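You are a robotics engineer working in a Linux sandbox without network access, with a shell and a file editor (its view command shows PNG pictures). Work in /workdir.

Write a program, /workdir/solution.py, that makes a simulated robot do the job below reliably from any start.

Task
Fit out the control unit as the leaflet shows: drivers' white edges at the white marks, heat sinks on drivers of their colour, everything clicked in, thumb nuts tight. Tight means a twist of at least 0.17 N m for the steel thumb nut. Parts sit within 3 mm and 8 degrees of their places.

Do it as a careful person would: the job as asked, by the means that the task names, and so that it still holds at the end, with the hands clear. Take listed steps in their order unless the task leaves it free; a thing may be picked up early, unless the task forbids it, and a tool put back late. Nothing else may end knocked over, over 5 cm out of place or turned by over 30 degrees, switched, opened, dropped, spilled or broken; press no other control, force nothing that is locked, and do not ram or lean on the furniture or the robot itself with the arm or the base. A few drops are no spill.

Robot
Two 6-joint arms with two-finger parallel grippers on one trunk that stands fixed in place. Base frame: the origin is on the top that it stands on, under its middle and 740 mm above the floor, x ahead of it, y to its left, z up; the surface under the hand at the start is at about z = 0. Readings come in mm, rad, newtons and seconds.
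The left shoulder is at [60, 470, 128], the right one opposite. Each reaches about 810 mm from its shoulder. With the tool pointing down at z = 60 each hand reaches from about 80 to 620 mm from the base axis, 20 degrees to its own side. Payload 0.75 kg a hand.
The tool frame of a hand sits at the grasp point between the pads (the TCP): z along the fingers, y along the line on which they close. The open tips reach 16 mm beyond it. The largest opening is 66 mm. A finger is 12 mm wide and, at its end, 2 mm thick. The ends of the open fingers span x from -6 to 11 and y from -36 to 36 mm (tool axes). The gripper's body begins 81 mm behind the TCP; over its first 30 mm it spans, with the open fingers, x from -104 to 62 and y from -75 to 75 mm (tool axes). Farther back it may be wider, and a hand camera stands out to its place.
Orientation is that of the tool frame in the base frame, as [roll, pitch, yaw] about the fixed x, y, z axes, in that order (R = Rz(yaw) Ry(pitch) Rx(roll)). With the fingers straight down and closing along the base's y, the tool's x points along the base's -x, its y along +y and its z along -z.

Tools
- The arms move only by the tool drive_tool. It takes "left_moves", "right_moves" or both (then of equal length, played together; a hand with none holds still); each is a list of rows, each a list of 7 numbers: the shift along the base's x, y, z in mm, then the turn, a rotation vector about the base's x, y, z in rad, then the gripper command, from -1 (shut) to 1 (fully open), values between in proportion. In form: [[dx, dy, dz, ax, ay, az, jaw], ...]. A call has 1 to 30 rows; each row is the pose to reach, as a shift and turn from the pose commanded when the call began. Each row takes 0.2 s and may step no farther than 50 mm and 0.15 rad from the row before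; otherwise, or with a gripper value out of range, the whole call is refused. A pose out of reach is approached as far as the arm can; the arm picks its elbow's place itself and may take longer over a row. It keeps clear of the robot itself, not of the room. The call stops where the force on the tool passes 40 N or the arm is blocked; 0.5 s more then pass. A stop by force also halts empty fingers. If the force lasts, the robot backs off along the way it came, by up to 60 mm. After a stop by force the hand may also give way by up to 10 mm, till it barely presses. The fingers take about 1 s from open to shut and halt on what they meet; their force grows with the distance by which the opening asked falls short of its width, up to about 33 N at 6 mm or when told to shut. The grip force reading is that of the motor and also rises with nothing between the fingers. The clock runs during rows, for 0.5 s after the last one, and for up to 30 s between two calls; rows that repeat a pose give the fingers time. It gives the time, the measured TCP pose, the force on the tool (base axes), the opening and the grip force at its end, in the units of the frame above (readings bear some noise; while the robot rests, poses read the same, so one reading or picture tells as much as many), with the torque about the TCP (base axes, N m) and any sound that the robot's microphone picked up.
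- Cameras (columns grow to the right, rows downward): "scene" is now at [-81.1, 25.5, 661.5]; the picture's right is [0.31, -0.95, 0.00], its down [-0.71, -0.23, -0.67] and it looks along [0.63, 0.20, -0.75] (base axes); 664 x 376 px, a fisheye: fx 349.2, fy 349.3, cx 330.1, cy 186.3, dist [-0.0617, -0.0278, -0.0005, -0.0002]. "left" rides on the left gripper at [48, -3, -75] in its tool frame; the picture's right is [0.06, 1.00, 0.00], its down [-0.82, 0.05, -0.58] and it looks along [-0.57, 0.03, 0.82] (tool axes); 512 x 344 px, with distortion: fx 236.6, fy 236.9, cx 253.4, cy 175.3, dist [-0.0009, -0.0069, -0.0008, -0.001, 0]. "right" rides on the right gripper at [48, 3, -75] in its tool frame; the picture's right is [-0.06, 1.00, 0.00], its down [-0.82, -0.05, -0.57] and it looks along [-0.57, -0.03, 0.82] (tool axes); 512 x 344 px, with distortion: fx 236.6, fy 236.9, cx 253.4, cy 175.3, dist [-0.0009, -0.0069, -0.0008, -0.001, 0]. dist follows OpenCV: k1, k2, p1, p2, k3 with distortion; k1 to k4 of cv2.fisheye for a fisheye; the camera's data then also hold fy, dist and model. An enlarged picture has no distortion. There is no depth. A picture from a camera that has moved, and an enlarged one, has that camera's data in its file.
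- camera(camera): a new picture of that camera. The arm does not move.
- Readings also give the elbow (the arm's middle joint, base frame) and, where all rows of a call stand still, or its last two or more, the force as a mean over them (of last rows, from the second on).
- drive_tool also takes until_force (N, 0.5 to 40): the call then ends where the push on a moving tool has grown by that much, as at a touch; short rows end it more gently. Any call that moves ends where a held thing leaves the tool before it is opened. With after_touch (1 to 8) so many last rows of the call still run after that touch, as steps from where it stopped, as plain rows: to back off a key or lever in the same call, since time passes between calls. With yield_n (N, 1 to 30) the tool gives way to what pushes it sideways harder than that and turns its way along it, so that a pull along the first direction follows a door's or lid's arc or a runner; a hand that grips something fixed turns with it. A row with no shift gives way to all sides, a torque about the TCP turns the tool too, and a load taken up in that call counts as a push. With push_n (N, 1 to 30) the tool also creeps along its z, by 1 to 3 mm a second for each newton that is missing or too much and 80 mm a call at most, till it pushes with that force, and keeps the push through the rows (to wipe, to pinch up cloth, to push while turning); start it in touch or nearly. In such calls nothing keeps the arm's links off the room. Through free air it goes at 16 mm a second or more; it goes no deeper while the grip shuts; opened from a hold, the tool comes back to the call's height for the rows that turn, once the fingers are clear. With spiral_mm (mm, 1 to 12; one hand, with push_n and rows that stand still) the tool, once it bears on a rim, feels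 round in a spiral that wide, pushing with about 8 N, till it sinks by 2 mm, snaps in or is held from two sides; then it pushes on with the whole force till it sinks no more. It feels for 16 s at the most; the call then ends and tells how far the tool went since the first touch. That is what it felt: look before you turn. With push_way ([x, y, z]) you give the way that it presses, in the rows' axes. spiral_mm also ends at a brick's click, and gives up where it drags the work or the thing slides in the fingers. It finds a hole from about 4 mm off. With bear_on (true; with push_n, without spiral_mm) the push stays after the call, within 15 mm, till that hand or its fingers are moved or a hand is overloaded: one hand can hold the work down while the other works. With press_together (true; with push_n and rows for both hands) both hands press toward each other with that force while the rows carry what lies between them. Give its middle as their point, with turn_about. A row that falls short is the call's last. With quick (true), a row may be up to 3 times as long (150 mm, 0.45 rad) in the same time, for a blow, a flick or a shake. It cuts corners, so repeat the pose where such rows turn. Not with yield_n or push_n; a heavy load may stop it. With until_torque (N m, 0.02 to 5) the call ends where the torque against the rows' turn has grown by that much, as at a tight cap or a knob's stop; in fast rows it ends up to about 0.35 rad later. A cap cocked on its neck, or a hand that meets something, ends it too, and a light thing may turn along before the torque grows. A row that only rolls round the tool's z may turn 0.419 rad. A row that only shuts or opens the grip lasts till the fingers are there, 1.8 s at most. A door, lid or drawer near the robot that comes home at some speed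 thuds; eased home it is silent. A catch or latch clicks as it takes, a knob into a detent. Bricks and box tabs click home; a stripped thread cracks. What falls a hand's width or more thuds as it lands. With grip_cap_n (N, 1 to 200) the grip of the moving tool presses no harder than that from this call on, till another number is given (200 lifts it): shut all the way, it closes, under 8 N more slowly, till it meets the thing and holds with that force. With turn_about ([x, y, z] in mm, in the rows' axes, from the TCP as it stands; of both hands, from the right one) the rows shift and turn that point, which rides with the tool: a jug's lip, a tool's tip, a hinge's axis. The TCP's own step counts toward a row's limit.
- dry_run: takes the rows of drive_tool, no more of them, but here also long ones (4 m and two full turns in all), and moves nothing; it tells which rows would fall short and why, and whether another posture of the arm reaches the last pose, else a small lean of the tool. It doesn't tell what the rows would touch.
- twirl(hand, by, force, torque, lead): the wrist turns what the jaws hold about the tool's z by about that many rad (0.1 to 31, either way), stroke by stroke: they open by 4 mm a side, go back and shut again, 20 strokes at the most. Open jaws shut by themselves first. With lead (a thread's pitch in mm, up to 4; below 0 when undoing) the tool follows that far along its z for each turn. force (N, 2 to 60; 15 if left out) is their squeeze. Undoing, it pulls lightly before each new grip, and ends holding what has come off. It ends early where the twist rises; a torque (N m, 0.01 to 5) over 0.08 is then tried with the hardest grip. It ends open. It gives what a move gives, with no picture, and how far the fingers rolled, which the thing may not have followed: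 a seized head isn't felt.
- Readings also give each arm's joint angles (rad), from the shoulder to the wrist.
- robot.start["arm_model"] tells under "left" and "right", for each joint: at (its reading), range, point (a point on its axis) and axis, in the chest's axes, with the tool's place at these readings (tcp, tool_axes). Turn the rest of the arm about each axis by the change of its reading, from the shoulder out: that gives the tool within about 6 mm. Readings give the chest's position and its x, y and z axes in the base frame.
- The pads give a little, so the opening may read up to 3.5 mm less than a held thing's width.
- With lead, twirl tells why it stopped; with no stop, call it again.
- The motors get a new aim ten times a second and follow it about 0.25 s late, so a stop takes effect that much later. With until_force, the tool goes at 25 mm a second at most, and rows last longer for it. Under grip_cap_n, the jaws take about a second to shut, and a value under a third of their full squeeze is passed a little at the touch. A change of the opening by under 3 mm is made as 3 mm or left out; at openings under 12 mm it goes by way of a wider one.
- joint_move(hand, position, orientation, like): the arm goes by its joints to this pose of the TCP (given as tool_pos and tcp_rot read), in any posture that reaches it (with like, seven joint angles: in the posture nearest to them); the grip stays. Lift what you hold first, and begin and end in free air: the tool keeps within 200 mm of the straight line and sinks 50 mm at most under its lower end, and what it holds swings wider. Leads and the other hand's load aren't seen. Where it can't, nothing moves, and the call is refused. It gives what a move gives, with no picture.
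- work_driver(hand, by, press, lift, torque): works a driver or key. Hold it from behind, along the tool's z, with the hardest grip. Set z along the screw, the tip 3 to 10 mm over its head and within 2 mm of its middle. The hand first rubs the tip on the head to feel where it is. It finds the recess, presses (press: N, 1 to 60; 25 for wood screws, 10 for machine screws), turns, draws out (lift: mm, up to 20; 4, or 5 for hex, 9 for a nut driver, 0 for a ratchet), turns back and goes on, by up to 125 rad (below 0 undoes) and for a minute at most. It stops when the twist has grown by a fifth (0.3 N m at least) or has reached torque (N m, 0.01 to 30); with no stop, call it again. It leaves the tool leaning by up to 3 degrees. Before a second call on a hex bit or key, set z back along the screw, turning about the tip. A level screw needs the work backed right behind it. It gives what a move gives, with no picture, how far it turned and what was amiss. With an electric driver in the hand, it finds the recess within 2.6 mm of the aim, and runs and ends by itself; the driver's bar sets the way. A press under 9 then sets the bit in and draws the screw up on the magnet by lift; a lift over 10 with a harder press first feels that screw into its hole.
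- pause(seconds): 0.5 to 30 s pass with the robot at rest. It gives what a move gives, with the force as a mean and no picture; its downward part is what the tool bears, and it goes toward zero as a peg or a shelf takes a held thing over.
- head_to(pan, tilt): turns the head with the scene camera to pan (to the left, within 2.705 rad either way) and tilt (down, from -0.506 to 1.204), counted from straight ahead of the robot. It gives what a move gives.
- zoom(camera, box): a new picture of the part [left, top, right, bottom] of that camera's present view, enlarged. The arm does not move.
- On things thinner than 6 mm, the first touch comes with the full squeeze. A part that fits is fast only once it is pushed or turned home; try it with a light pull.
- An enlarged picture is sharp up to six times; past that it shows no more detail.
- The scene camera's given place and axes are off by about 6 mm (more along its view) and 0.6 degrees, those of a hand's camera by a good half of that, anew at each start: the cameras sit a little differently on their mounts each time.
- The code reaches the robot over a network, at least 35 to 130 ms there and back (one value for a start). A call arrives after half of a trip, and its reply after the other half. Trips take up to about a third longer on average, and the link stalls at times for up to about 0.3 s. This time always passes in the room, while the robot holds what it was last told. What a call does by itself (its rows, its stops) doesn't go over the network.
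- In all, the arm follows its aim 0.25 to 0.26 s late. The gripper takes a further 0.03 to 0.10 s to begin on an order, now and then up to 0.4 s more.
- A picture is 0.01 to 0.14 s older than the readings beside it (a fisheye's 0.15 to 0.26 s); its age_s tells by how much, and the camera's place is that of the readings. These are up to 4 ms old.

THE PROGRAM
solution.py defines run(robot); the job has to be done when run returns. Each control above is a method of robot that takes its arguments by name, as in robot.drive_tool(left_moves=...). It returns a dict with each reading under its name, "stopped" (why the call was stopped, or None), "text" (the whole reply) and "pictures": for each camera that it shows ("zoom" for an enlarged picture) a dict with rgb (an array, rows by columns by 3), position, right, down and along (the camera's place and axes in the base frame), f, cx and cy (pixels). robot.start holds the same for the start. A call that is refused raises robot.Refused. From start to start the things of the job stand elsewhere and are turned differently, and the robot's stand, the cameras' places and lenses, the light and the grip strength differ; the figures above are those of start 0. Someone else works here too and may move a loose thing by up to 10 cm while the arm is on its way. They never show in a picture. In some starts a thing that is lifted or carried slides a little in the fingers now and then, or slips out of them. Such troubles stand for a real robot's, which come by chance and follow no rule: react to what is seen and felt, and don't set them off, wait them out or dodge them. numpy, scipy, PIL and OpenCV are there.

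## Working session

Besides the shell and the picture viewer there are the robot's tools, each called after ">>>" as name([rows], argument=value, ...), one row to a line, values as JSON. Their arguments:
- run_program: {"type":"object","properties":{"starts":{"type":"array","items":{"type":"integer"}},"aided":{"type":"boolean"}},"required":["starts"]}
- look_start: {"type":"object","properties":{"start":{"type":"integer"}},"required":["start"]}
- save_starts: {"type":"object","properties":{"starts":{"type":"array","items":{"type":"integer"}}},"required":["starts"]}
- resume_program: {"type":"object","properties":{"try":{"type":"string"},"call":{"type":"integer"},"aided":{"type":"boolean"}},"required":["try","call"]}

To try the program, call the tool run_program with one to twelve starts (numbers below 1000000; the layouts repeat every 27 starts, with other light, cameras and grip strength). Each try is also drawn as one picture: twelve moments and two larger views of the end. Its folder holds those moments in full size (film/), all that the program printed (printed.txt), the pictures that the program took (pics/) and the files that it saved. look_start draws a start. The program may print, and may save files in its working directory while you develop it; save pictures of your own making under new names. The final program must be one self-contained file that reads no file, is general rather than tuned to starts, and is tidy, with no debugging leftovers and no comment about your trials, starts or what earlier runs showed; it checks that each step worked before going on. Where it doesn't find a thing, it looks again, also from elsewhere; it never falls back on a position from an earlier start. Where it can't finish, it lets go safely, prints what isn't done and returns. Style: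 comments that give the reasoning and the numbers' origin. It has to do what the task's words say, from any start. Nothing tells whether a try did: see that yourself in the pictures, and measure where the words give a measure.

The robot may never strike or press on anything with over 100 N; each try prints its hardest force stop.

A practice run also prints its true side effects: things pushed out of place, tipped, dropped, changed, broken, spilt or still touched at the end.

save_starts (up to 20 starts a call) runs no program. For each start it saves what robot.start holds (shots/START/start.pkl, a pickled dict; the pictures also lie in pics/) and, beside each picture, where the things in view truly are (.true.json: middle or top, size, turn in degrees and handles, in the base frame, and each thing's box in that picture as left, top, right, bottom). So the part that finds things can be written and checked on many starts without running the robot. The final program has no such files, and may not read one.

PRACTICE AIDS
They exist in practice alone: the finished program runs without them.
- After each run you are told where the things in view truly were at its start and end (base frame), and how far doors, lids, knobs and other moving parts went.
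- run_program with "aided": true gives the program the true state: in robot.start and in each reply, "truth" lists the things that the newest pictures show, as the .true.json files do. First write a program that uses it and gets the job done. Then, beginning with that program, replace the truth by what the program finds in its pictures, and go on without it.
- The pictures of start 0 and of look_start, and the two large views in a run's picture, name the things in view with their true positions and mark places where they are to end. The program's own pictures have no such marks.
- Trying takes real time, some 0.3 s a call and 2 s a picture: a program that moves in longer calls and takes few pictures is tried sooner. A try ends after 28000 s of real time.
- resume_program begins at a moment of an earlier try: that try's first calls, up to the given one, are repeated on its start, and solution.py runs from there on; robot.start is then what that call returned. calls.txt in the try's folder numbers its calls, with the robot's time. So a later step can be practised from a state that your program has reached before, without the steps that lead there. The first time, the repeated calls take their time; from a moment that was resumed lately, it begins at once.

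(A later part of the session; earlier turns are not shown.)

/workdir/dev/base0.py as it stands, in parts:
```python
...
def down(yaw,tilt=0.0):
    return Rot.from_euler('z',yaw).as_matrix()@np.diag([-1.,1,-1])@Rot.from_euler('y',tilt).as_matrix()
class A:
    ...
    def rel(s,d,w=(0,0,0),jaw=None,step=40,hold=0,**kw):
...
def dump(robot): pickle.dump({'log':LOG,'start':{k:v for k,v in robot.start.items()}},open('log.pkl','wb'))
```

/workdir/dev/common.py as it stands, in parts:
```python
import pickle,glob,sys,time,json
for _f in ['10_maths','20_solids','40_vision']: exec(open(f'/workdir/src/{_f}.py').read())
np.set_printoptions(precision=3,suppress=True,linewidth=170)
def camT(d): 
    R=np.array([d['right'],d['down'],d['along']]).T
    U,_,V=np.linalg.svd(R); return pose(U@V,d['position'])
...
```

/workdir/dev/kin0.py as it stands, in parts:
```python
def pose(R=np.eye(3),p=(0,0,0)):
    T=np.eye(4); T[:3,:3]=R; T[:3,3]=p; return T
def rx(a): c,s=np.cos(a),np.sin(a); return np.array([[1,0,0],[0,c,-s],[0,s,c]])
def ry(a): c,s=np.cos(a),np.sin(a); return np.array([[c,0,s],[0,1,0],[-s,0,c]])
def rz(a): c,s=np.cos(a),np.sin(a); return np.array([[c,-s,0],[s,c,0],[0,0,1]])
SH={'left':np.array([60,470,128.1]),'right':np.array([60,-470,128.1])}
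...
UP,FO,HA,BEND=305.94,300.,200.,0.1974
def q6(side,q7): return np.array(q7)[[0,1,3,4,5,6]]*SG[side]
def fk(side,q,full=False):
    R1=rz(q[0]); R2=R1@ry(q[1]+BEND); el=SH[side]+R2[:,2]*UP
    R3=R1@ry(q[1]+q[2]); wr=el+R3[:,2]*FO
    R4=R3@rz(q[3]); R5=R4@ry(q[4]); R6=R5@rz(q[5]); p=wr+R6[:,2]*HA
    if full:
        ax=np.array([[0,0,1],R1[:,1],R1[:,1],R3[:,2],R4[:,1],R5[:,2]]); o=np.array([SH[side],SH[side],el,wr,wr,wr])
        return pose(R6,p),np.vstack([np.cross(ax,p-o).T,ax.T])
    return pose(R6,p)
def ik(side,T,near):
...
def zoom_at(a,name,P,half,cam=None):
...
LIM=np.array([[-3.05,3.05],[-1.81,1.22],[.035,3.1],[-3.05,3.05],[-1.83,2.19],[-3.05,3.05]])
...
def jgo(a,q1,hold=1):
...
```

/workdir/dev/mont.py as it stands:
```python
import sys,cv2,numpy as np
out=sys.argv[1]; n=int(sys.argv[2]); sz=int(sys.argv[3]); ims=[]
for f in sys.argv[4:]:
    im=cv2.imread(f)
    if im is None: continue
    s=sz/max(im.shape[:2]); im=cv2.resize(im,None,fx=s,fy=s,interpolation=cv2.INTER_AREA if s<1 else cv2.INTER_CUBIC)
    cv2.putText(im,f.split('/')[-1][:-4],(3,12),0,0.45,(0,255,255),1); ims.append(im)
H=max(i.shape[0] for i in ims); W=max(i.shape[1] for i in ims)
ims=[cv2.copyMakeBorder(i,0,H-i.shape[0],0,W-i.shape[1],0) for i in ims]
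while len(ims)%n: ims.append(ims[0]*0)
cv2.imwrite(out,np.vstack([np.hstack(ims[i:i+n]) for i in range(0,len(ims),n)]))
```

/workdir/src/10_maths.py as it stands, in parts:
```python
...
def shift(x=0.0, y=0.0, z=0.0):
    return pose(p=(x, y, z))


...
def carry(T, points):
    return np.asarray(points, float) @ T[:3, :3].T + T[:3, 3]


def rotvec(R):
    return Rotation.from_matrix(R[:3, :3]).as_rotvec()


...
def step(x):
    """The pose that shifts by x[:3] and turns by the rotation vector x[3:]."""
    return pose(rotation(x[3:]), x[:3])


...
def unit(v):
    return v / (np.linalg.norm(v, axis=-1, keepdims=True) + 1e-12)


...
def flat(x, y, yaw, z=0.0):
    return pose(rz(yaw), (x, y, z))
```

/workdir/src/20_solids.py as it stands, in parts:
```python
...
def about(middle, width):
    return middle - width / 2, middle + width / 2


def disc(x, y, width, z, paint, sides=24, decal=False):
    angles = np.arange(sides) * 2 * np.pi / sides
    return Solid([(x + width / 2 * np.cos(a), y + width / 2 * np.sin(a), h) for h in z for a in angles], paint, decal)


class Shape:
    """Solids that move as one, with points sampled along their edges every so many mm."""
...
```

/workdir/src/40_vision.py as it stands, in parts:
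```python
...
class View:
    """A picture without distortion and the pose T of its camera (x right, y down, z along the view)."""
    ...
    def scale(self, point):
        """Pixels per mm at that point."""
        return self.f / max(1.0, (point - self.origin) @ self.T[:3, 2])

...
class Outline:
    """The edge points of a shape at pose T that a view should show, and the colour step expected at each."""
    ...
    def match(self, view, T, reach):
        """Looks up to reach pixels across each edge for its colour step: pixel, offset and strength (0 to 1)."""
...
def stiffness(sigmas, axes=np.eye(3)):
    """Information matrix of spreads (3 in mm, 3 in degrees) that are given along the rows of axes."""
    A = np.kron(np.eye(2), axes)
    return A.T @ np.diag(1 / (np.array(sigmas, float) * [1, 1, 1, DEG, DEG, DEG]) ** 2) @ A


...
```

>>> run_program(starts=[11,13], aided=true)

```text
start 11: the program ran to its end; ended at 239 s after 253 calls; force stops 0; side effects: none; picture: runs/007_start11/film.png
truly, at the start (base frame, mm): control unit middle [321.0, 12.0, 47.0], turned -3.0 degrees; fan bridge middle [389.0, 268.0, 7.0], turned 97.0 degrees; red motor driver middle [269.0, 238.0, 7.0], turned -149.0 degrees; green motor driver middle [188.0, 415.0, 7.0], turned -166.0 degrees; blue motor driver middle [402.0, 129.0, 7.0], turned 44.0 degrees; purple motor driver middle [142.0, 286.0, 12.0], turned -62.0 degrees; red heat sink middle [320.0, 324.0, 7.0], turned -74.0 degrees; green heat sink middle [460.0, 112.0, 7.0], turned 68.0 degrees; blue heat sink middle [453.0, 310.0, 7.0], turned -167.0 degrees; purple heat sink middle [494.0, 149.0, 7.0], turned -47.0 degrees; red blade fuse middle [400.0, -131.0, 3.0], turned 104.0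 degrees; blue blade fuse middle [475.0, -372.0, 3.0], turned 66.0 degrees; yellow blade fuse middle [353.0, -220.0, 3.0], turned -82.0 degrees; relay middle [339.0, -110.0, 7.0], turned 150.0 degrees; green terminal block middle [171.0, -228.0, 6.0], turned 39.0 degrees; orange terminal block middle [333.0, -166.0, 6.0], turned -125.0 degrees
truly, at the end (base frame, mm): control unit middle [321.0, 12.0, 47.0], turned -3.0 degrees; fan bridge middle [389.0, 268.0, 7.0], turned 97.0 degrees; red motor driver middle [269.0, 238.0, 7.0], turned -149.0 degrees; green motor driver middle [188.0, 415.0, 7.0], turned -166.0 degrees; blue motor driver middle [402.0, 129.0, 7.0], turned 44.0 degrees; purple motor driver middle [142.0, 286.0, 12.0], turned -62.0 degrees; red heat sink middle [320.0, 324.0, 7.0], turned -74.0 degrees; blue heat sink middle [453.0, 310.0, 7.0], turned -167.0 degrees; red blade fuse middle [400.0, -131.0, 3.0], turned 104.0 degrees; blue blade fuse middle [475.0, -372.0, 3.0], turned 66.0 degrees; yellow blade fuse middle [353.0, -220.0, 3.0], turned -82.0 degrees; relay middle [339.0, -110.0, 7.0], turned 150.0 degrees; green terminal block middle [171.0, -228.0, 6.0], turned 39.0 degrees; orange terminal block middle [333.0, -166.0, 6.0], turned -125.0 degrees; steel thumb nut middle [534.0, -197.0, 7.0], turned 46.0 degrees; steel thumb nut middle [494.0, -297.0, 7.0], turned -81.0 degrees
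1 66.0 0.0
0.3 43.0 0.1
-0.2 26.0 0.1
-0.6 13.0 0.0
-1 0.0 20.1
-0.6 13.0 0.0
1 66.0 0.0
0.3 43.0 0.1
-0.2 26.0 0.1
-0.6 13.0 0.0
-1 0.0 20.5
-0.6 13.0 0.2
no 0 [-0.84210562  0.53289743  0.46221181 -1.02592926  2.46543662 -1.57300418]
no 1 [-0.84210562  0.53289743  0.46221181 -1.02592926  2.46543662  3.14018113]
no 2 [-0.84210562  0.53289743  0.46221181 -1.02592926  2.46543662  1.71018113]
no 3 [-0.84210562  0.53289743  0.46221181 -1.02592926  2.46543662 -0.00300418]
no 4 [-1.13095374  0.25286174  0.68913606  0.          2.19959485 -1.13095374]

start 13: the program ran to its end; ended at 229 s after 253 calls; force stops 0; side effects: none; picture: runs/007_start13/film.png
truly, at the start (base frame, mm): control unit middle [253.0, 44.0, 47.0], turned -172.0 degrees; fan bridge middle [358.0, 380.0, 7.0], turned 85.0 degrees; red motor driver middle [88.0, 120.0, 7.0], turned -155.0 degrees; green motor driver middle [92.0, 344.0, 7.0], turned -63.0 degrees; blue motor driver middle [329.0, 175.0, 7.0], turned -24.0 degrees; purple motor driver middle [43.0, 280.0, 7.0], turned 121.0 degrees; red heat sink middle [229.0, 308.0, 7.0], turned -99.0 degrees; green heat sink middle [274.0, 149.0, 7.0], turned -50.0 degrees; blue heat sink middle [366.0, 215.0, 7.0], turned -131.0 degrees; purple heat sink middle [313.0, 226.0, 7.0], turned -108.0 degrees; red blade fuse middle [86.0, 42.0, 3.0], turned 23.0 degrees; blue blade fuse middle [445.0, -238.0, 3.0], turned 102.0 degrees; relay middle [175.0, -92.0, 7.0], turned 155.0 degrees; green terminal block middle [118.0, -255.0, 6.0], turned -133.0 degrees; orange terminal block middle [386.0, -158.0, 6.0], turned -148.0 degrees; steel thumb nut middle [405.0, -285.0, 7.0], turned 171.0 degrees
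truly, at the end (base frame, mm): control unit middle [253.0, 44.0, 47.0], turned -172.0 degrees; fan bridge middle [358.0, 380.0, 7.0], turned 85.0 degrees; red motor driver middle [88.0, 120.0, 7.0], turned -155.0 degrees; green motor driver middle [92.0, 344.0, 7.0], turned -63.0 degrees; blue motor driver middle [329.0, 175.0, 7.0], turned -24.0 degrees; purple motor driver middle [43.0, 280.0, 7.0], turned 121.0 degrees; red heat sink middle [229.0, 308.0, 7.0], turned -99.0 degrees; green heat sink middle [274.0, 149.0, 7.0], turned -50.0 degrees; purple heat sink middle [313.0, 226.0, 7.0], turned -108.0 degrees; red blade fuse middle [86.0, 42.0, 3.0], turned 23.0 degrees; blue blade fuse middle [445.0, -238.0, 3.0], turned 102.0 degrees; yellow blade fuse middle [224.0, -239.0, 3.0], turned -108.0 degrees; relay middle [175.0, -92.0, 7.0], turned 155.0 degrees; green terminal block middle [118.0, -255.0, 6.0], turned -133.0 degrees; orange terminal block middle [386.0, -158.0, 6.0], turned -148.0 degrees; steel thumb nut middle [405.0, -285.0, 7.0], turned 171.0 degrees
1 66.1 0.1
0.3 42.9 0.1
-0.2 25.8 0.1
-0.6 12.9 0.2
-1 0.0 24.3
-0.6 12.9 0.0
1 66.1 0.0
0.3 42.9 0.1
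-0.2 25.8 0.1
-0.6 12.9 0.0
-1 0.0 24.0
-0.6 12.9 0.0
no 0 [-0.84210562  0.53289743  0.46221181 -1.02592926  2.46543662 -1.57300418]
no 1 [-0.84210562  0.53289743  0.46221181 -1.02592926  2.46543662  3.14018113]
no 2 [-0.84210562  0.53289743  0.46221181 -1.02592926  2.46543662  1.71018113]
no 3 [-0.84210562  0.53289743  0.46221181 -1.02592926  2.46543662 -0.00300418]
no 4 [-1.13095374  0.25286174  0.68913606  0.          2.19959485 -1.13095374]
```

```bash
cd /workdir; d=runs/007_start11; ls $d | grep -v '^c_' | tr '\n' ' '; python3 dev/mont.py m.png 3 520 $d/g[0-4].png $d/gz[0-4].png
```

```text
calls.txt f_left_-0.2_26.0.png f_left_-0.6_13.0.png f_left_-1_0.0.png f_left_0.3_43.0.png f_left_1_66.0.png f_right_-0.2_26.0.png f_right_-0.6_13.0.png f_right_-1_0.0.png f_right_0.3_43.0.png f_right_1_66.0.png film film.png fw_left.png fw_right.png log.pkl pics printed.txt solution.py [ WARN:0@0.009] global loadsave.cpp:275 findDecoder imread_('runs/007_start11/g[0-4].png'): can't open/read file: check file path/integrity
[ WARN:0@0.009] global loadsave.cpp:275 findDecoder imread_('runs/007_start11/gz[0-4].png'): can't open/read file: check file path/integrity
Traceback (most recent call last):
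  File "/workdir/dev/mont.py", line 8, in <module>
    H=max(i.shape[0] for i in ims); W=max(i.shape[1] for i in ims)
ValueError: max() iterable argument is empty
```

View /workdir/m.png

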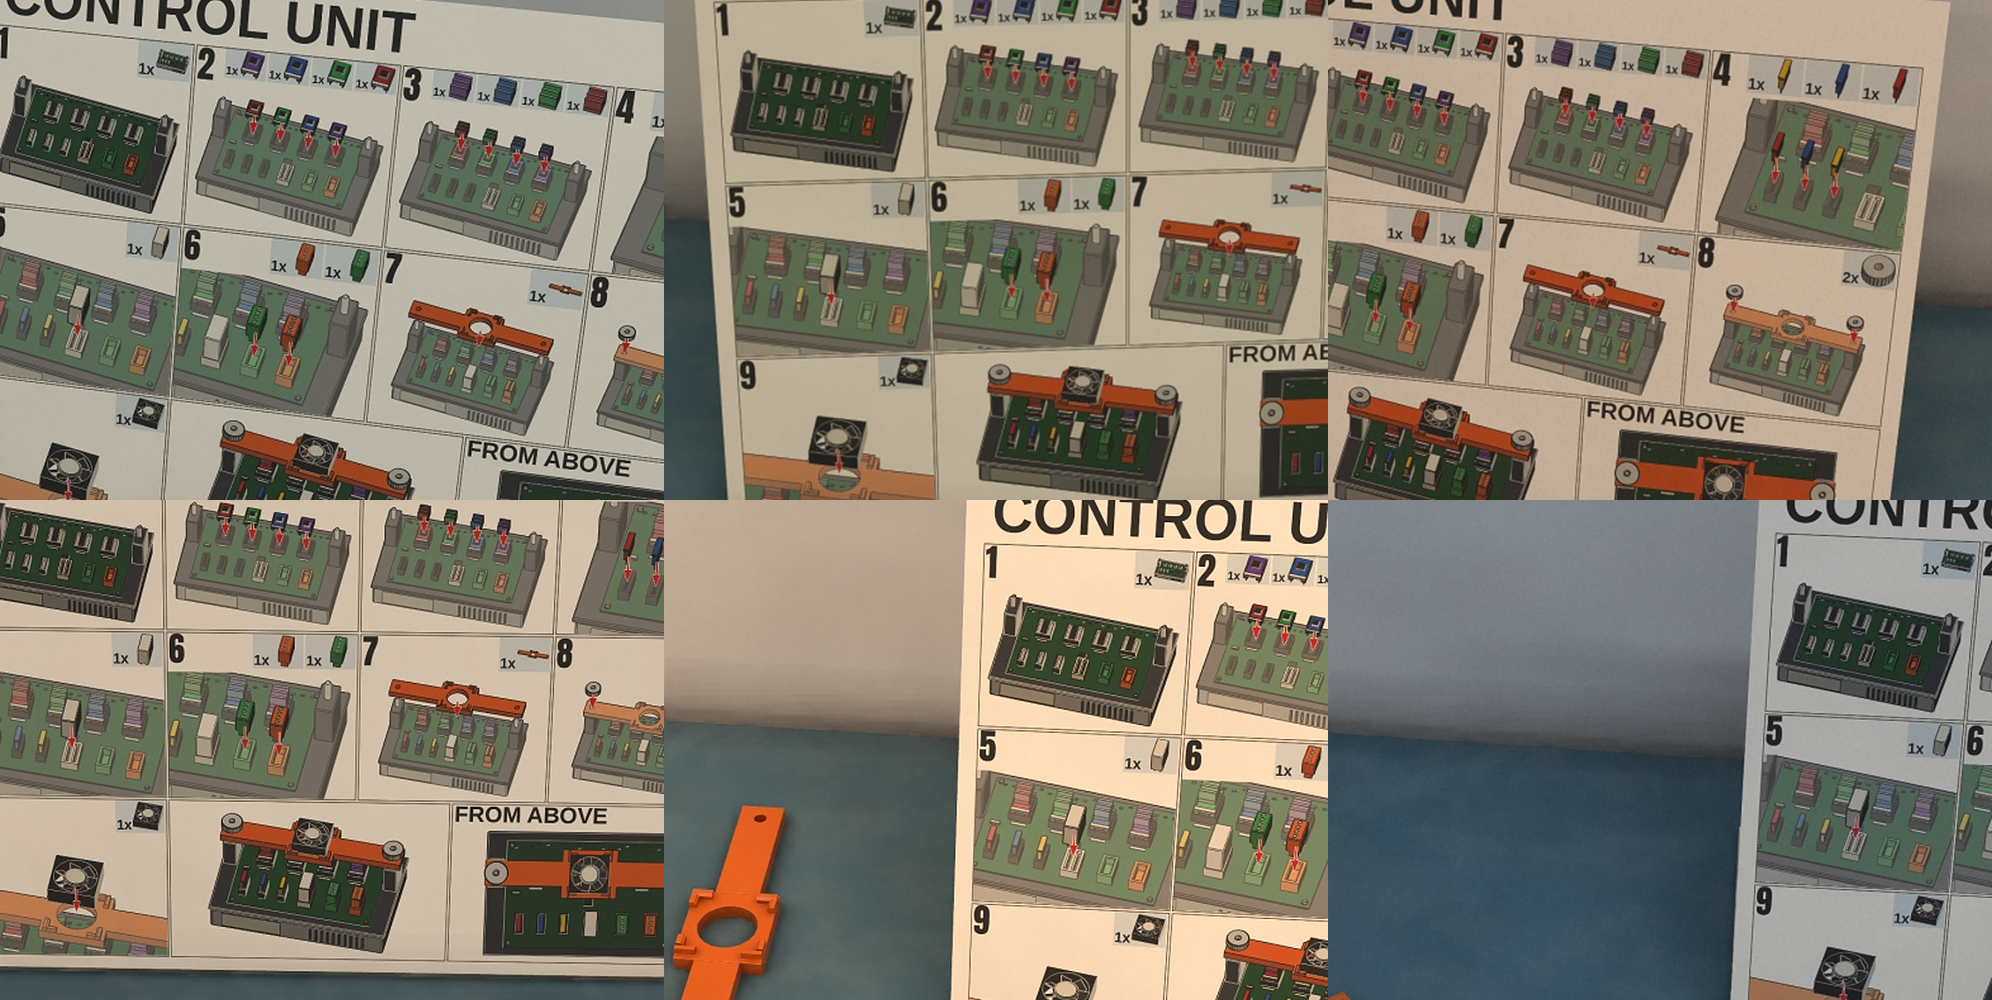

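```bash
cd /workdir; rm -f m.png m2.png; cat > src/30_models.py <<'E'

# ------------------------------------------------------------------ the things of the job
# All sizes were measured from close pictures. A part's origin is the middle of the face that it sits on
# when it is fitted, with z up and x along the unit.

PCB_TOP, POST_TOP, STUD_TOP = 36.6, 71.0, 94.0
BACK_ROW, FRONT_ROW, POST_X = 22.0, -30.0, 95.0
# The leaflet's order, from the unit's -x end.
DRIVER_X = {'red': -54.0, 'green': -18.0, 'blue': 18.0, 'purple': 54.0}
FUSE_X = {'red': -70.0, 'blue': -47.0, 'yellow': -24.0}
RELAY_X = 4.0
BLOCK_X = {'green': 36.0, 'orange': 65.0}
SOCKET_TOP = {'driver': PCB_TOP + 8.5, 'fuse': PCB_TOP + 10, 'relay': PCB_TOP + 9, 'block': PCB_TOP + 11}
CHIP_TOP, CHIP_Y, BRIDGE_TOP = 7.5, 1.5, 8.0


def unit_solids():
    def socket(kind, x, y, width, depth, paint):
        return box(about(x, width), about(y, depth), (PCB_TOP, SOCKET_TOP[kind]), paint)

    solids = [box(210, 130, (0, 31), 'case', 0.8), box(170, 112, (35, PCB_TOP), 'pcb'),
              box(10.6, about(-6.2, 10.6), (PCB_TOP, 37.5), 'black'), socket('relay', RELAY_X, FRONT_ROW, 16, 28, 'white')]
    for x in DRIVER_X.values():
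        solids += [socket('driver', x, BACK_ROW, 20, 24, 'black'), box(about(x, 14), (5, 8), (PCB_TOP, 36.8), 'white')]
    solids += [socket('fuse', x, FRONT_ROW, 9, 22, 'black') for x in FUSE_X.values()]
    solids += [socket('block', x, FRONT_ROW, 14, 25, colour) for colour, x in BLOCK_X.items()]
    for side in (-1, 1):
        solids += [box(about(side * POST_X, 16), about(BACK_ROW, 30), (30, POST_TOP), 'case', 1.0),
                   disc(side * POST_X, BACK_ROW, 6, (POST_TOP, STUD_TOP - 0.5), 'white', 16)]
        solids += [disc(side * 80, y, 5, (PCB_TOP, 37.8), 'steel', 12) for y in (-51, 51)]
    return solids


UNIT = Shape(unit_solids(), 1.5)
E
sed -i "s/\['10_maths','20_solids','40_vision'\]/['10_maths','20_solids','30_models','40_vision']/" dev/common.py
cat > dev/cal1.py <<'E'
exec(open('dev/common.py').read())
out={}
for run in sys.argv[1:]:
    D=pickle.load(open(run+'/log.pkl','rb')); u=[t for t in D['start']['truth'] if t['name']=='control unit'][0]
    U=flat(*u['centre'][:2],u['yaw']*DEG); rec=[]
    for d in D['log']:
        if not d['name'].startswith('c_'): continue
        v=View(d,camT(d)); c=[]
        o=Outline(v,UNIT,U,most=250); X=carry(U,[0,0,40]); s=v.scale(X)
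        for a in np.arange(-4,5)*10:
            for b in np.arange(-4,5)*10:
                for r in (-4,0,4):
                    T=shift(*(v.T[:3,0]*a+v.T[:3,1]*b))@U@pose(rz(r*DEG)); c.append((o.match(v,T,6*s)[2].mean(),len(c),T))
        best=None
        for _,_,T in sorted(c,reverse=True)[:10]:
            f=fit(v,UNIT,T,stiffness([20,20,20,5,5,5]),8,most=300)
            if best is None or f.score>best.score: best=f
            if f.score>.65: break
        best=fit(v,UNIT,best.T,stiffness([20,20,20,5,5,5]),3,most=1500)
        rec.append(dict(side=d['side'],q=d['q'],tool=pose(d['tR'],d['tp']),cam=v.T,CU=inv(v.T)@best.T,score=best.score,info=best.info,U=U))
    print(run,np.round([r['score'] for r in rec],2))
    out[run]=rec
pickle.dump(out,open('dev/cal.pkl','wb'))
E
time python3 dev/cal1.py runs/007_start11 runs/007_start13
```

```text
runs/007_start11 [0.64 0.65 0.55 0.69 0.69 0.68 0.73 0.56 0.51 0.68 0.62 0.59 0.66 0.55 0.56 0.62 0.64 0.6  0.58 0.63 0.53 0.37 0.56 0.57 0.55 0.4  0.64 0.53 0.7  0.64 0.71 0.63 0.59
 0.62 0.59 0.6  0.47 0.38 0.57 0.61 0.59 0.61 0.61 0.59 0.51 0.48 0.58 0.51 0.69 0.55 0.64 0.62 0.64 0.58 0.64 0.6  0.65 0.62 0.58 0.62 0.4  0.71 0.69 0.72 0.65 0.7
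 0.57 0.44 0.67 0.58 0.41 0.62]
runs/007_start13 [0.34 0.56 0.51 0.52 0.48 0.67 0.67 0.73 0.71 0.64 0.63 0.57 0.7  0.74 0.52 0.69 0.72 0.71 0.61 0.67 0.63 0.55 0.57 0.55 0.57 0.62 0.58 0.43 0.6  0.65 0.61 0.67 0.61
 0.53 0.57 0.54 0.32 0.52 0.51 0.23 0.24 0.42 0.62 0.66 0.72 0.62 0.7  0.66 0.65 0.44 0.58 0.65 0.68 0.63 0.76 0.76 0.73 0.6  0.5  0.68 0.58 0.64 0.72 0.61 0.26 0.54
 0.39 0.45 0.53 0.25 0.72 0.76]
real	1m26.588s
user	1m46.202s
sys	0m0.471s
```

```bash
cd /workdir; cat > dev/cal2.py <<'E'
exec(open('dev/common.py').read()); Rot=Rotation
exec(open('dev/kin0.py').read())
out=pickle.load(open('dev/cal.pkl','rb'))
def grav(side,q):
    # torques about the joints of point masses at forearm middle, wrist, gripper
    R1=rz(q[0]); el=SH[side]+(R1@ry(q[1]+BEND))[:,2]*UP; R3=R1@ry(q[1]+q[2]); wr=el+R3[:,2]*FO
    R4=R3@rz(q[3]); R5=R4@ry(q[4]); R6=R5@rz(q[5])
    ax=np.array([[0,0,1],R1[:,1],R1[:,1],R3[:,2],R4[:,1],R5[:,2]]); o=np.array([SH[side],SH[side],el,wr,wr,wr])
    ms=[(0.8,(SH[side]+el)/2*.6+.4*el,2),(0.75,(el+wr)/2,3),(0.75,wr+R6@[-12,0,80],6)]
    t=np.zeros(6)
    for m,p,n in ms: t[:n]+=(ax*np.cross(p-o,[0,0,-9.81*m])).sum(1)[:n]/1000
    return t
for run,rec in out.items():
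  for side in('left','right'):
    R=[r for r in rec if r['side']==side]
    for i,r in enumerate(R):
        r['qq']=ik(side,r['tool'],q6(side,r['q'])); r['dir']=np.sign(r['qq']-R[i-1]['qq']) if i else np.zeros(6); r['g']=grav(side,r['qq']); r['M']=inv(r['tool'])@r['cam']
    R=[r for r in R if r['score']>.45]
    M=R[0]['M']; U0=R[0]['U']
    blocks={'off':6,'mount':6,'U':3,'sag':6,'back':6,'base':6,'sgn':6,'gain':6}
    def res(x,use):
        p={k:np.zeros(n) for k,n in blocks.items()}; i=0
        for k in use: p[k]=x[i:i+blocks[k]]; i+=blocks[k]
        U=U0@flat(p['U'][0],p['U'][1],p['U'][2]*DEG); o=[]
        sc=np.array([1,1,1,DEG,DEG,DEG]); B=shift(*SH[side])@step(p['base']*sc)@shift(*-SH[side])
        for r in R:
            q=r['qq']+DEG*(p['off']+p['sag']*r['g']+p['back']*r['dir']+p['sgn']*np.tanh(r['g']/.05)+p['gain']*(r['qq']-[0,0,1.5,0,1.5,0]))
            T=B@fk(side,q)@step(p['mount']*sc); Tt=U@inv(r['CU'])@inv(M)
            o.append(np.r_[(T[:3,3]-Tt[:3,3]),rotvec(T[:3,:3]@Tt[:3,:3].T)/DEG*4])
        return np.r_[np.ravel(o),x*.05]
    print('==',run,side,len(R))
    for use in (['off','mount','U'],['off','mount','U','sag'],['off','mount','U','sag','back'],['off','mount','U','sag','sgn'],['off','mount','U','sag','base'],['off','mount','U','sag','gain']):
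        n=sum(blocks[k] for k in use); s=least_squares(res,np.zeros(n),args=(use,),loss='soft_l1',max_nfev=15)
        e=s.fun[:-n].reshape(-1,6); print(use[3:],'rms',np.sqrt((e**2).mean(0)).round(2)/[1,1,1,4,4,4],'last',s.x[-6:].round(2))
        if len(use)==4: print('     off',s.x[:6].round(2),'mount',s.x[6:12].round(2),'U',s.x[12:15].round(2))
E
time python3 dev/cal2.py
```

```text
== runs/007_start11 left 34
[] rms [0.88  1.42  1.65  0.335 0.3   0.107] last [-0.61 -0.35  0.24  0.91  4.37  1.31]
['sag'] rms [0.84  1.46  1.61  0.32  0.285 0.107] last [ 0.   -0.01  0.12  0.2   0.4   2.34]
     off [ 1.56  0.57 -0.27 -0.38  2.4   0.24] mount [ 5.09 -3.07 -3.82 -0.59 -0.38  0.25] U [1.52 4.72 1.37]
['sag', 'back'] rms [0.86  1.45  1.51  0.328 0.28  0.105] last [-0.04  0.06  0.1  -0.02  0.05 -0.02]
['sag', 'sgn'] rms [0.81  1.52  1.62  0.305 0.287 0.1  ] last [-0.    0.29 -0.12  0.07  0.1   0.39]
['sag', 'base'] rms [0.73  1.16  0.87  0.287 0.2   0.075] last [ 0.32 -2.49 -2.61  0.25 -0.51  0.71]
['sag', 'gain'] rms [0.9   1.39  1.57  0.35  0.263 0.095] last [-0.11 -0.15  0.17  0.12 -0.06 -0.01]
== runs/007_start11 right 32
[] rms [0.94  1.37  1.34  0.407 0.22  0.185] last [ 0.19 -0.02 -1.93  3.47 -5.5  -0.34]
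['sag'] rms [0.9   1.42  1.25  0.398 0.2   0.17 ] last [-0.    0.03  0.1   0.68  0.55 -0.49]
     off [ 0.4   0.01  0.21 -2.48  1.14 -1.92] mount [ 2.08 -3.43 -1.26  0.2  -0.09 -1.93] U [-0.63 -4.68  0.07]
['sag', 'back'] rms [0.86  1.43  1.29  0.385 0.198 0.16 ] last [-0.01  0.    0.02 -0.01  0.04 -0.01]
['sag', 'sgn'] rms [0.87  1.41  1.26  0.393 0.2   0.16 ] last [-0.   -0.03 -0.14 -0.03  0.03  0.33]
['sag', 'base'] rms [0.52  1.43  0.87  0.365 0.155 0.083] last [-3.57  5.09 -3.51 -0.23 -0.37 -0.36]
['sag', 'gain'] rms [0.87  1.37  1.21  0.407 0.207 0.145] last [-0.24  1.32  0.2   0.06  0.35  0.03]
== runs/007_start13 left 34
[] rms [1.05  1.7   1.15  0.403 0.328 0.21 ] last [-0.13 -0.15 -0.38  1.96 -0.43 -0.23]
['sag'] rms [0.96  1.72  1.04  0.378 0.3   0.16 ] last [-0.   -0.01  0.52  0.51  0.4   2.44]
     off [-0.9   0.55 -1.79  2.14  0.33 -0.4 ] mount [ 0.82 -0.07  1.62 -0.13 -0.21 -0.4 ] U [ 1.85 -0.14 -0.22]
['sag', 'back'] rms [0.95  1.71  1.05  0.372 0.3   0.163] last [-0.03 -0.03 -0.   -0.02  0.04  0.  ]
['sag', 'sgn'] rms [0.95  1.7   1.02  0.38  0.302 0.158] last [ 0.    0.28 -0.98 -0.07  0.13  0.45]
['sag', 'base'] rms [0.98  1.67  0.76  0.385 0.265 0.105] last [ 5.89  1.6  -3.35  0.18 -0.23 -1.04]
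['sag', 'gain'] rms [0.98  1.71  0.97  0.37  0.292 0.113] last [-0.28  1.48  0.29  0.11  0.53 -0.01]
== runs/007_start13 right 28
[] rms [0.81  1.45  0.97  0.398 0.328 0.102] last [-0.06  0.1  -1.44  1.38  2.66  0.52]
['sag'] rms [0.78  1.61  0.86  0.36  0.205 0.092] last [-0.    0.02  0.05  0.77  0.25  0.04]
     off [ 1.95  0.39 -0.17 -4.76 -0.88 -1.46] mount [-1.09 -1.03  4.06 -0.08  0.03 -1.47] U [1.26 2.83 0.53]
['sag', 'back'] rms [0.61  1.56  0.86  0.335 0.168 0.087] last [-0.02 -0.01  0.02  0.01  0.02  0.05]
['sag', 'sgn'] rms [1.29  1.84  0.87  0.36  0.275 0.11 ] last [ 0.    0.31 -0.03  0.02  0.1   0.01]
['sag', 'base'] rms [0.66  1.43  0.75  0.333 0.16  0.075] last [ 0.38  1.61 -1.   -0.7   0.07  0.94]
['sag', 'gain'] rms [0.62  1.57  0.84  0.335 0.172 0.09 ] last [-0.21  1.06  0.   -0.21  0.11  0.01]
real	0m27.694s
user	0m27.742s
sys	0m0.079s
```

```bash
cd /workdir; cat dev/base0.py dev/kin0.py > solution.py; cat >> solution.py <<'E'
def run(robot):
    L=A(robot,'left'); Rr=A(robot,'right'); q0=np.array([0,0,1.5,0,1.5,0])
    def to(a,p,R,hold=3):
        q=ik(a.side,pose(R,p),q0)
        if q is None or (q<LIM[:,0]).any() or (q>LIM[:,1]).any(): print('no',q); return False
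        jgo(a,q,hold); return True
    to(L,(250,450,300),down(0)); to(Rr,(250,-450,300),down(0))
    robot.head_to(pan=0.0,tilt=0.9)
    C=np.array([230,0,230.])
    # right hand level, pointing +y; left camera looks down on it
    RL=rx(-.5)@down(-np.pi/2)
    to(L,C+[0,110,90],RL)
    for k,roll in enumerate((0,np.pi/2,-np.pi/2+.0,2.9)):
        R=rx(1.0)@down(np.pi/2)@rz(roll)
        if not to(Rr,C+[0,0,0],R): continue
        for j in ((1,-1) if k<2 else (1,)):
            Rr.rel((0,0,0),jaw=j,hold=6)
            L.last=Rr.last
            zoom_at(Rr,f'g{k}_{j}',Rr.p-Rr.R[:,2]*70,150,'scene'); zoom_at(Rr,f'gz{k}_{j}',Rr.p-Rr.R[:,2]*20,70,'scene')
            d=zoom_at(Rr,f'h{k}_{j}',Rr.p-Rr.R[:,2]*20,75,'left')
        Rr.jaw=1
    dump(robot)
E
```

```text
(no output)
```

>>> run_program(starts=[13])

```text
start 13: the program ran to its end; ended at 48 s after 53 calls; force stops 0; side effects: none; picture: runs/008_start13/film.png
truly, at the start (base frame, mm): control unit middle [253.0, 44.0, 47.0], turned -172.0 degrees; fan bridge middle [358.0, 380.0, 7.0], turned 85.0 degrees; red motor driver middle [88.0, 120.0, 7.0], turned -155.0 degrees; green motor driver middle [92.0, 344.0, 7.0], turned -63.0 degrees; blue motor driver middle [329.0, 175.0, 7.0], turned -24.0 degrees; purple motor driver middle [43.0, 280.0, 7.0], turned 121.0 degrees; red heat sink middle [229.0, 308.0, 7.0], turned -99.0 degrees; green heat sink middle [274.0, 149.0, 7.0], turned -50.0 degrees; blue heat sink middle [366.0, 215.0, 7.0], turned -131.0 degrees; purple heat sink middle [313.0, 226.0, 7.0], turned -108.0 degrees; red blade fuse middle [86.0, 42.0, 3.0], turned 23.0 degrees; blue blade fuse middle [445.0, -238.0, 3.0], turned 102.0 degrees; relay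 middle [175.0, -92.0, 7.0], turned 155.0 degrees; green terminal block middle [118.0, -255.0, 6.0], turned -133.0 degrees; orange terminal block middle [386.0, -158.0, 6.0], turned -148.0 degrees; steel thumb nut middle [405.0, -285.0, 7.0], turned 171.0 degrees
truly, at the end (base frame, mm): control unit middle [253.0, 44.0, 47.0], turned -172.0 degrees; fan bridge middle [358.0, 380.0, 7.0], turned 85.0 degrees; red motor driver middle [88.0, 120.0, 7.0], turned -155.0 degrees; green motor driver middle [92.0, 344.0, 7.0], turned -63.0 degrees; blue motor driver middle [329.0, 175.0, 7.0], turned -24.0 degrees; purple motor driver middle [43.0, 280.0, 7.0], turned 121.0 degrees; red heat sink middle [229.0, 308.0, 7.0], turned -99.0 degrees; green heat sink middle [274.0, 149.0, 7.0], turned -50.0 degrees; blue heat sink middle [366.0, 215.0, 7.0], turned -131.0 degrees; purple heat sink middle [313.0, 226.0, 7.0], turned -108.0 degrees; red blade fuse middle [86.0, 42.0, 3.0], turned 23.0 degrees; blue blade fuse middle [445.0, -238.0, 3.0], turned 102.0 degrees; yellow blade fuse middle [224.0, -239.0, 3.0], turned -108.0 degrees; relay middle [175.0, -92.0, 7.0], turned 155.0 degrees; green terminal block middle [118.0, -255.0, 6.0], turned -133.0 degrees; orange terminal block middle [386.0, -158.0, 6.0], turned -148.0 degrees
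```

```bash
cd /workdir; d=$(ls -d runs/* | tail -1); ls $d | tr '\n' ' '; python3 dev/mont.py m.png 4 470 $d/g{0_1,1_1,2_1,3_1}.png $d/gz{0_1,1_1,0_-1,3_1}.png $d/h{0_1,1_1,0_-1}.png runs/007_start11/f_left_0.3_43.0.png
```

```text
calls.txt film film.png g0_-1.png g0_1.png g1_-1.png g1_1.png g2_1.png g3_1.png gz0_-1.png gz0_1.png gz1_-1.png gz1_1.png gz2_1.png gz3_1.png h0_-1.png h0_1.png h1_-1.png h1_1.png h2_1.png h3_1.png log.pkl pics printed.txt solution.py 
```

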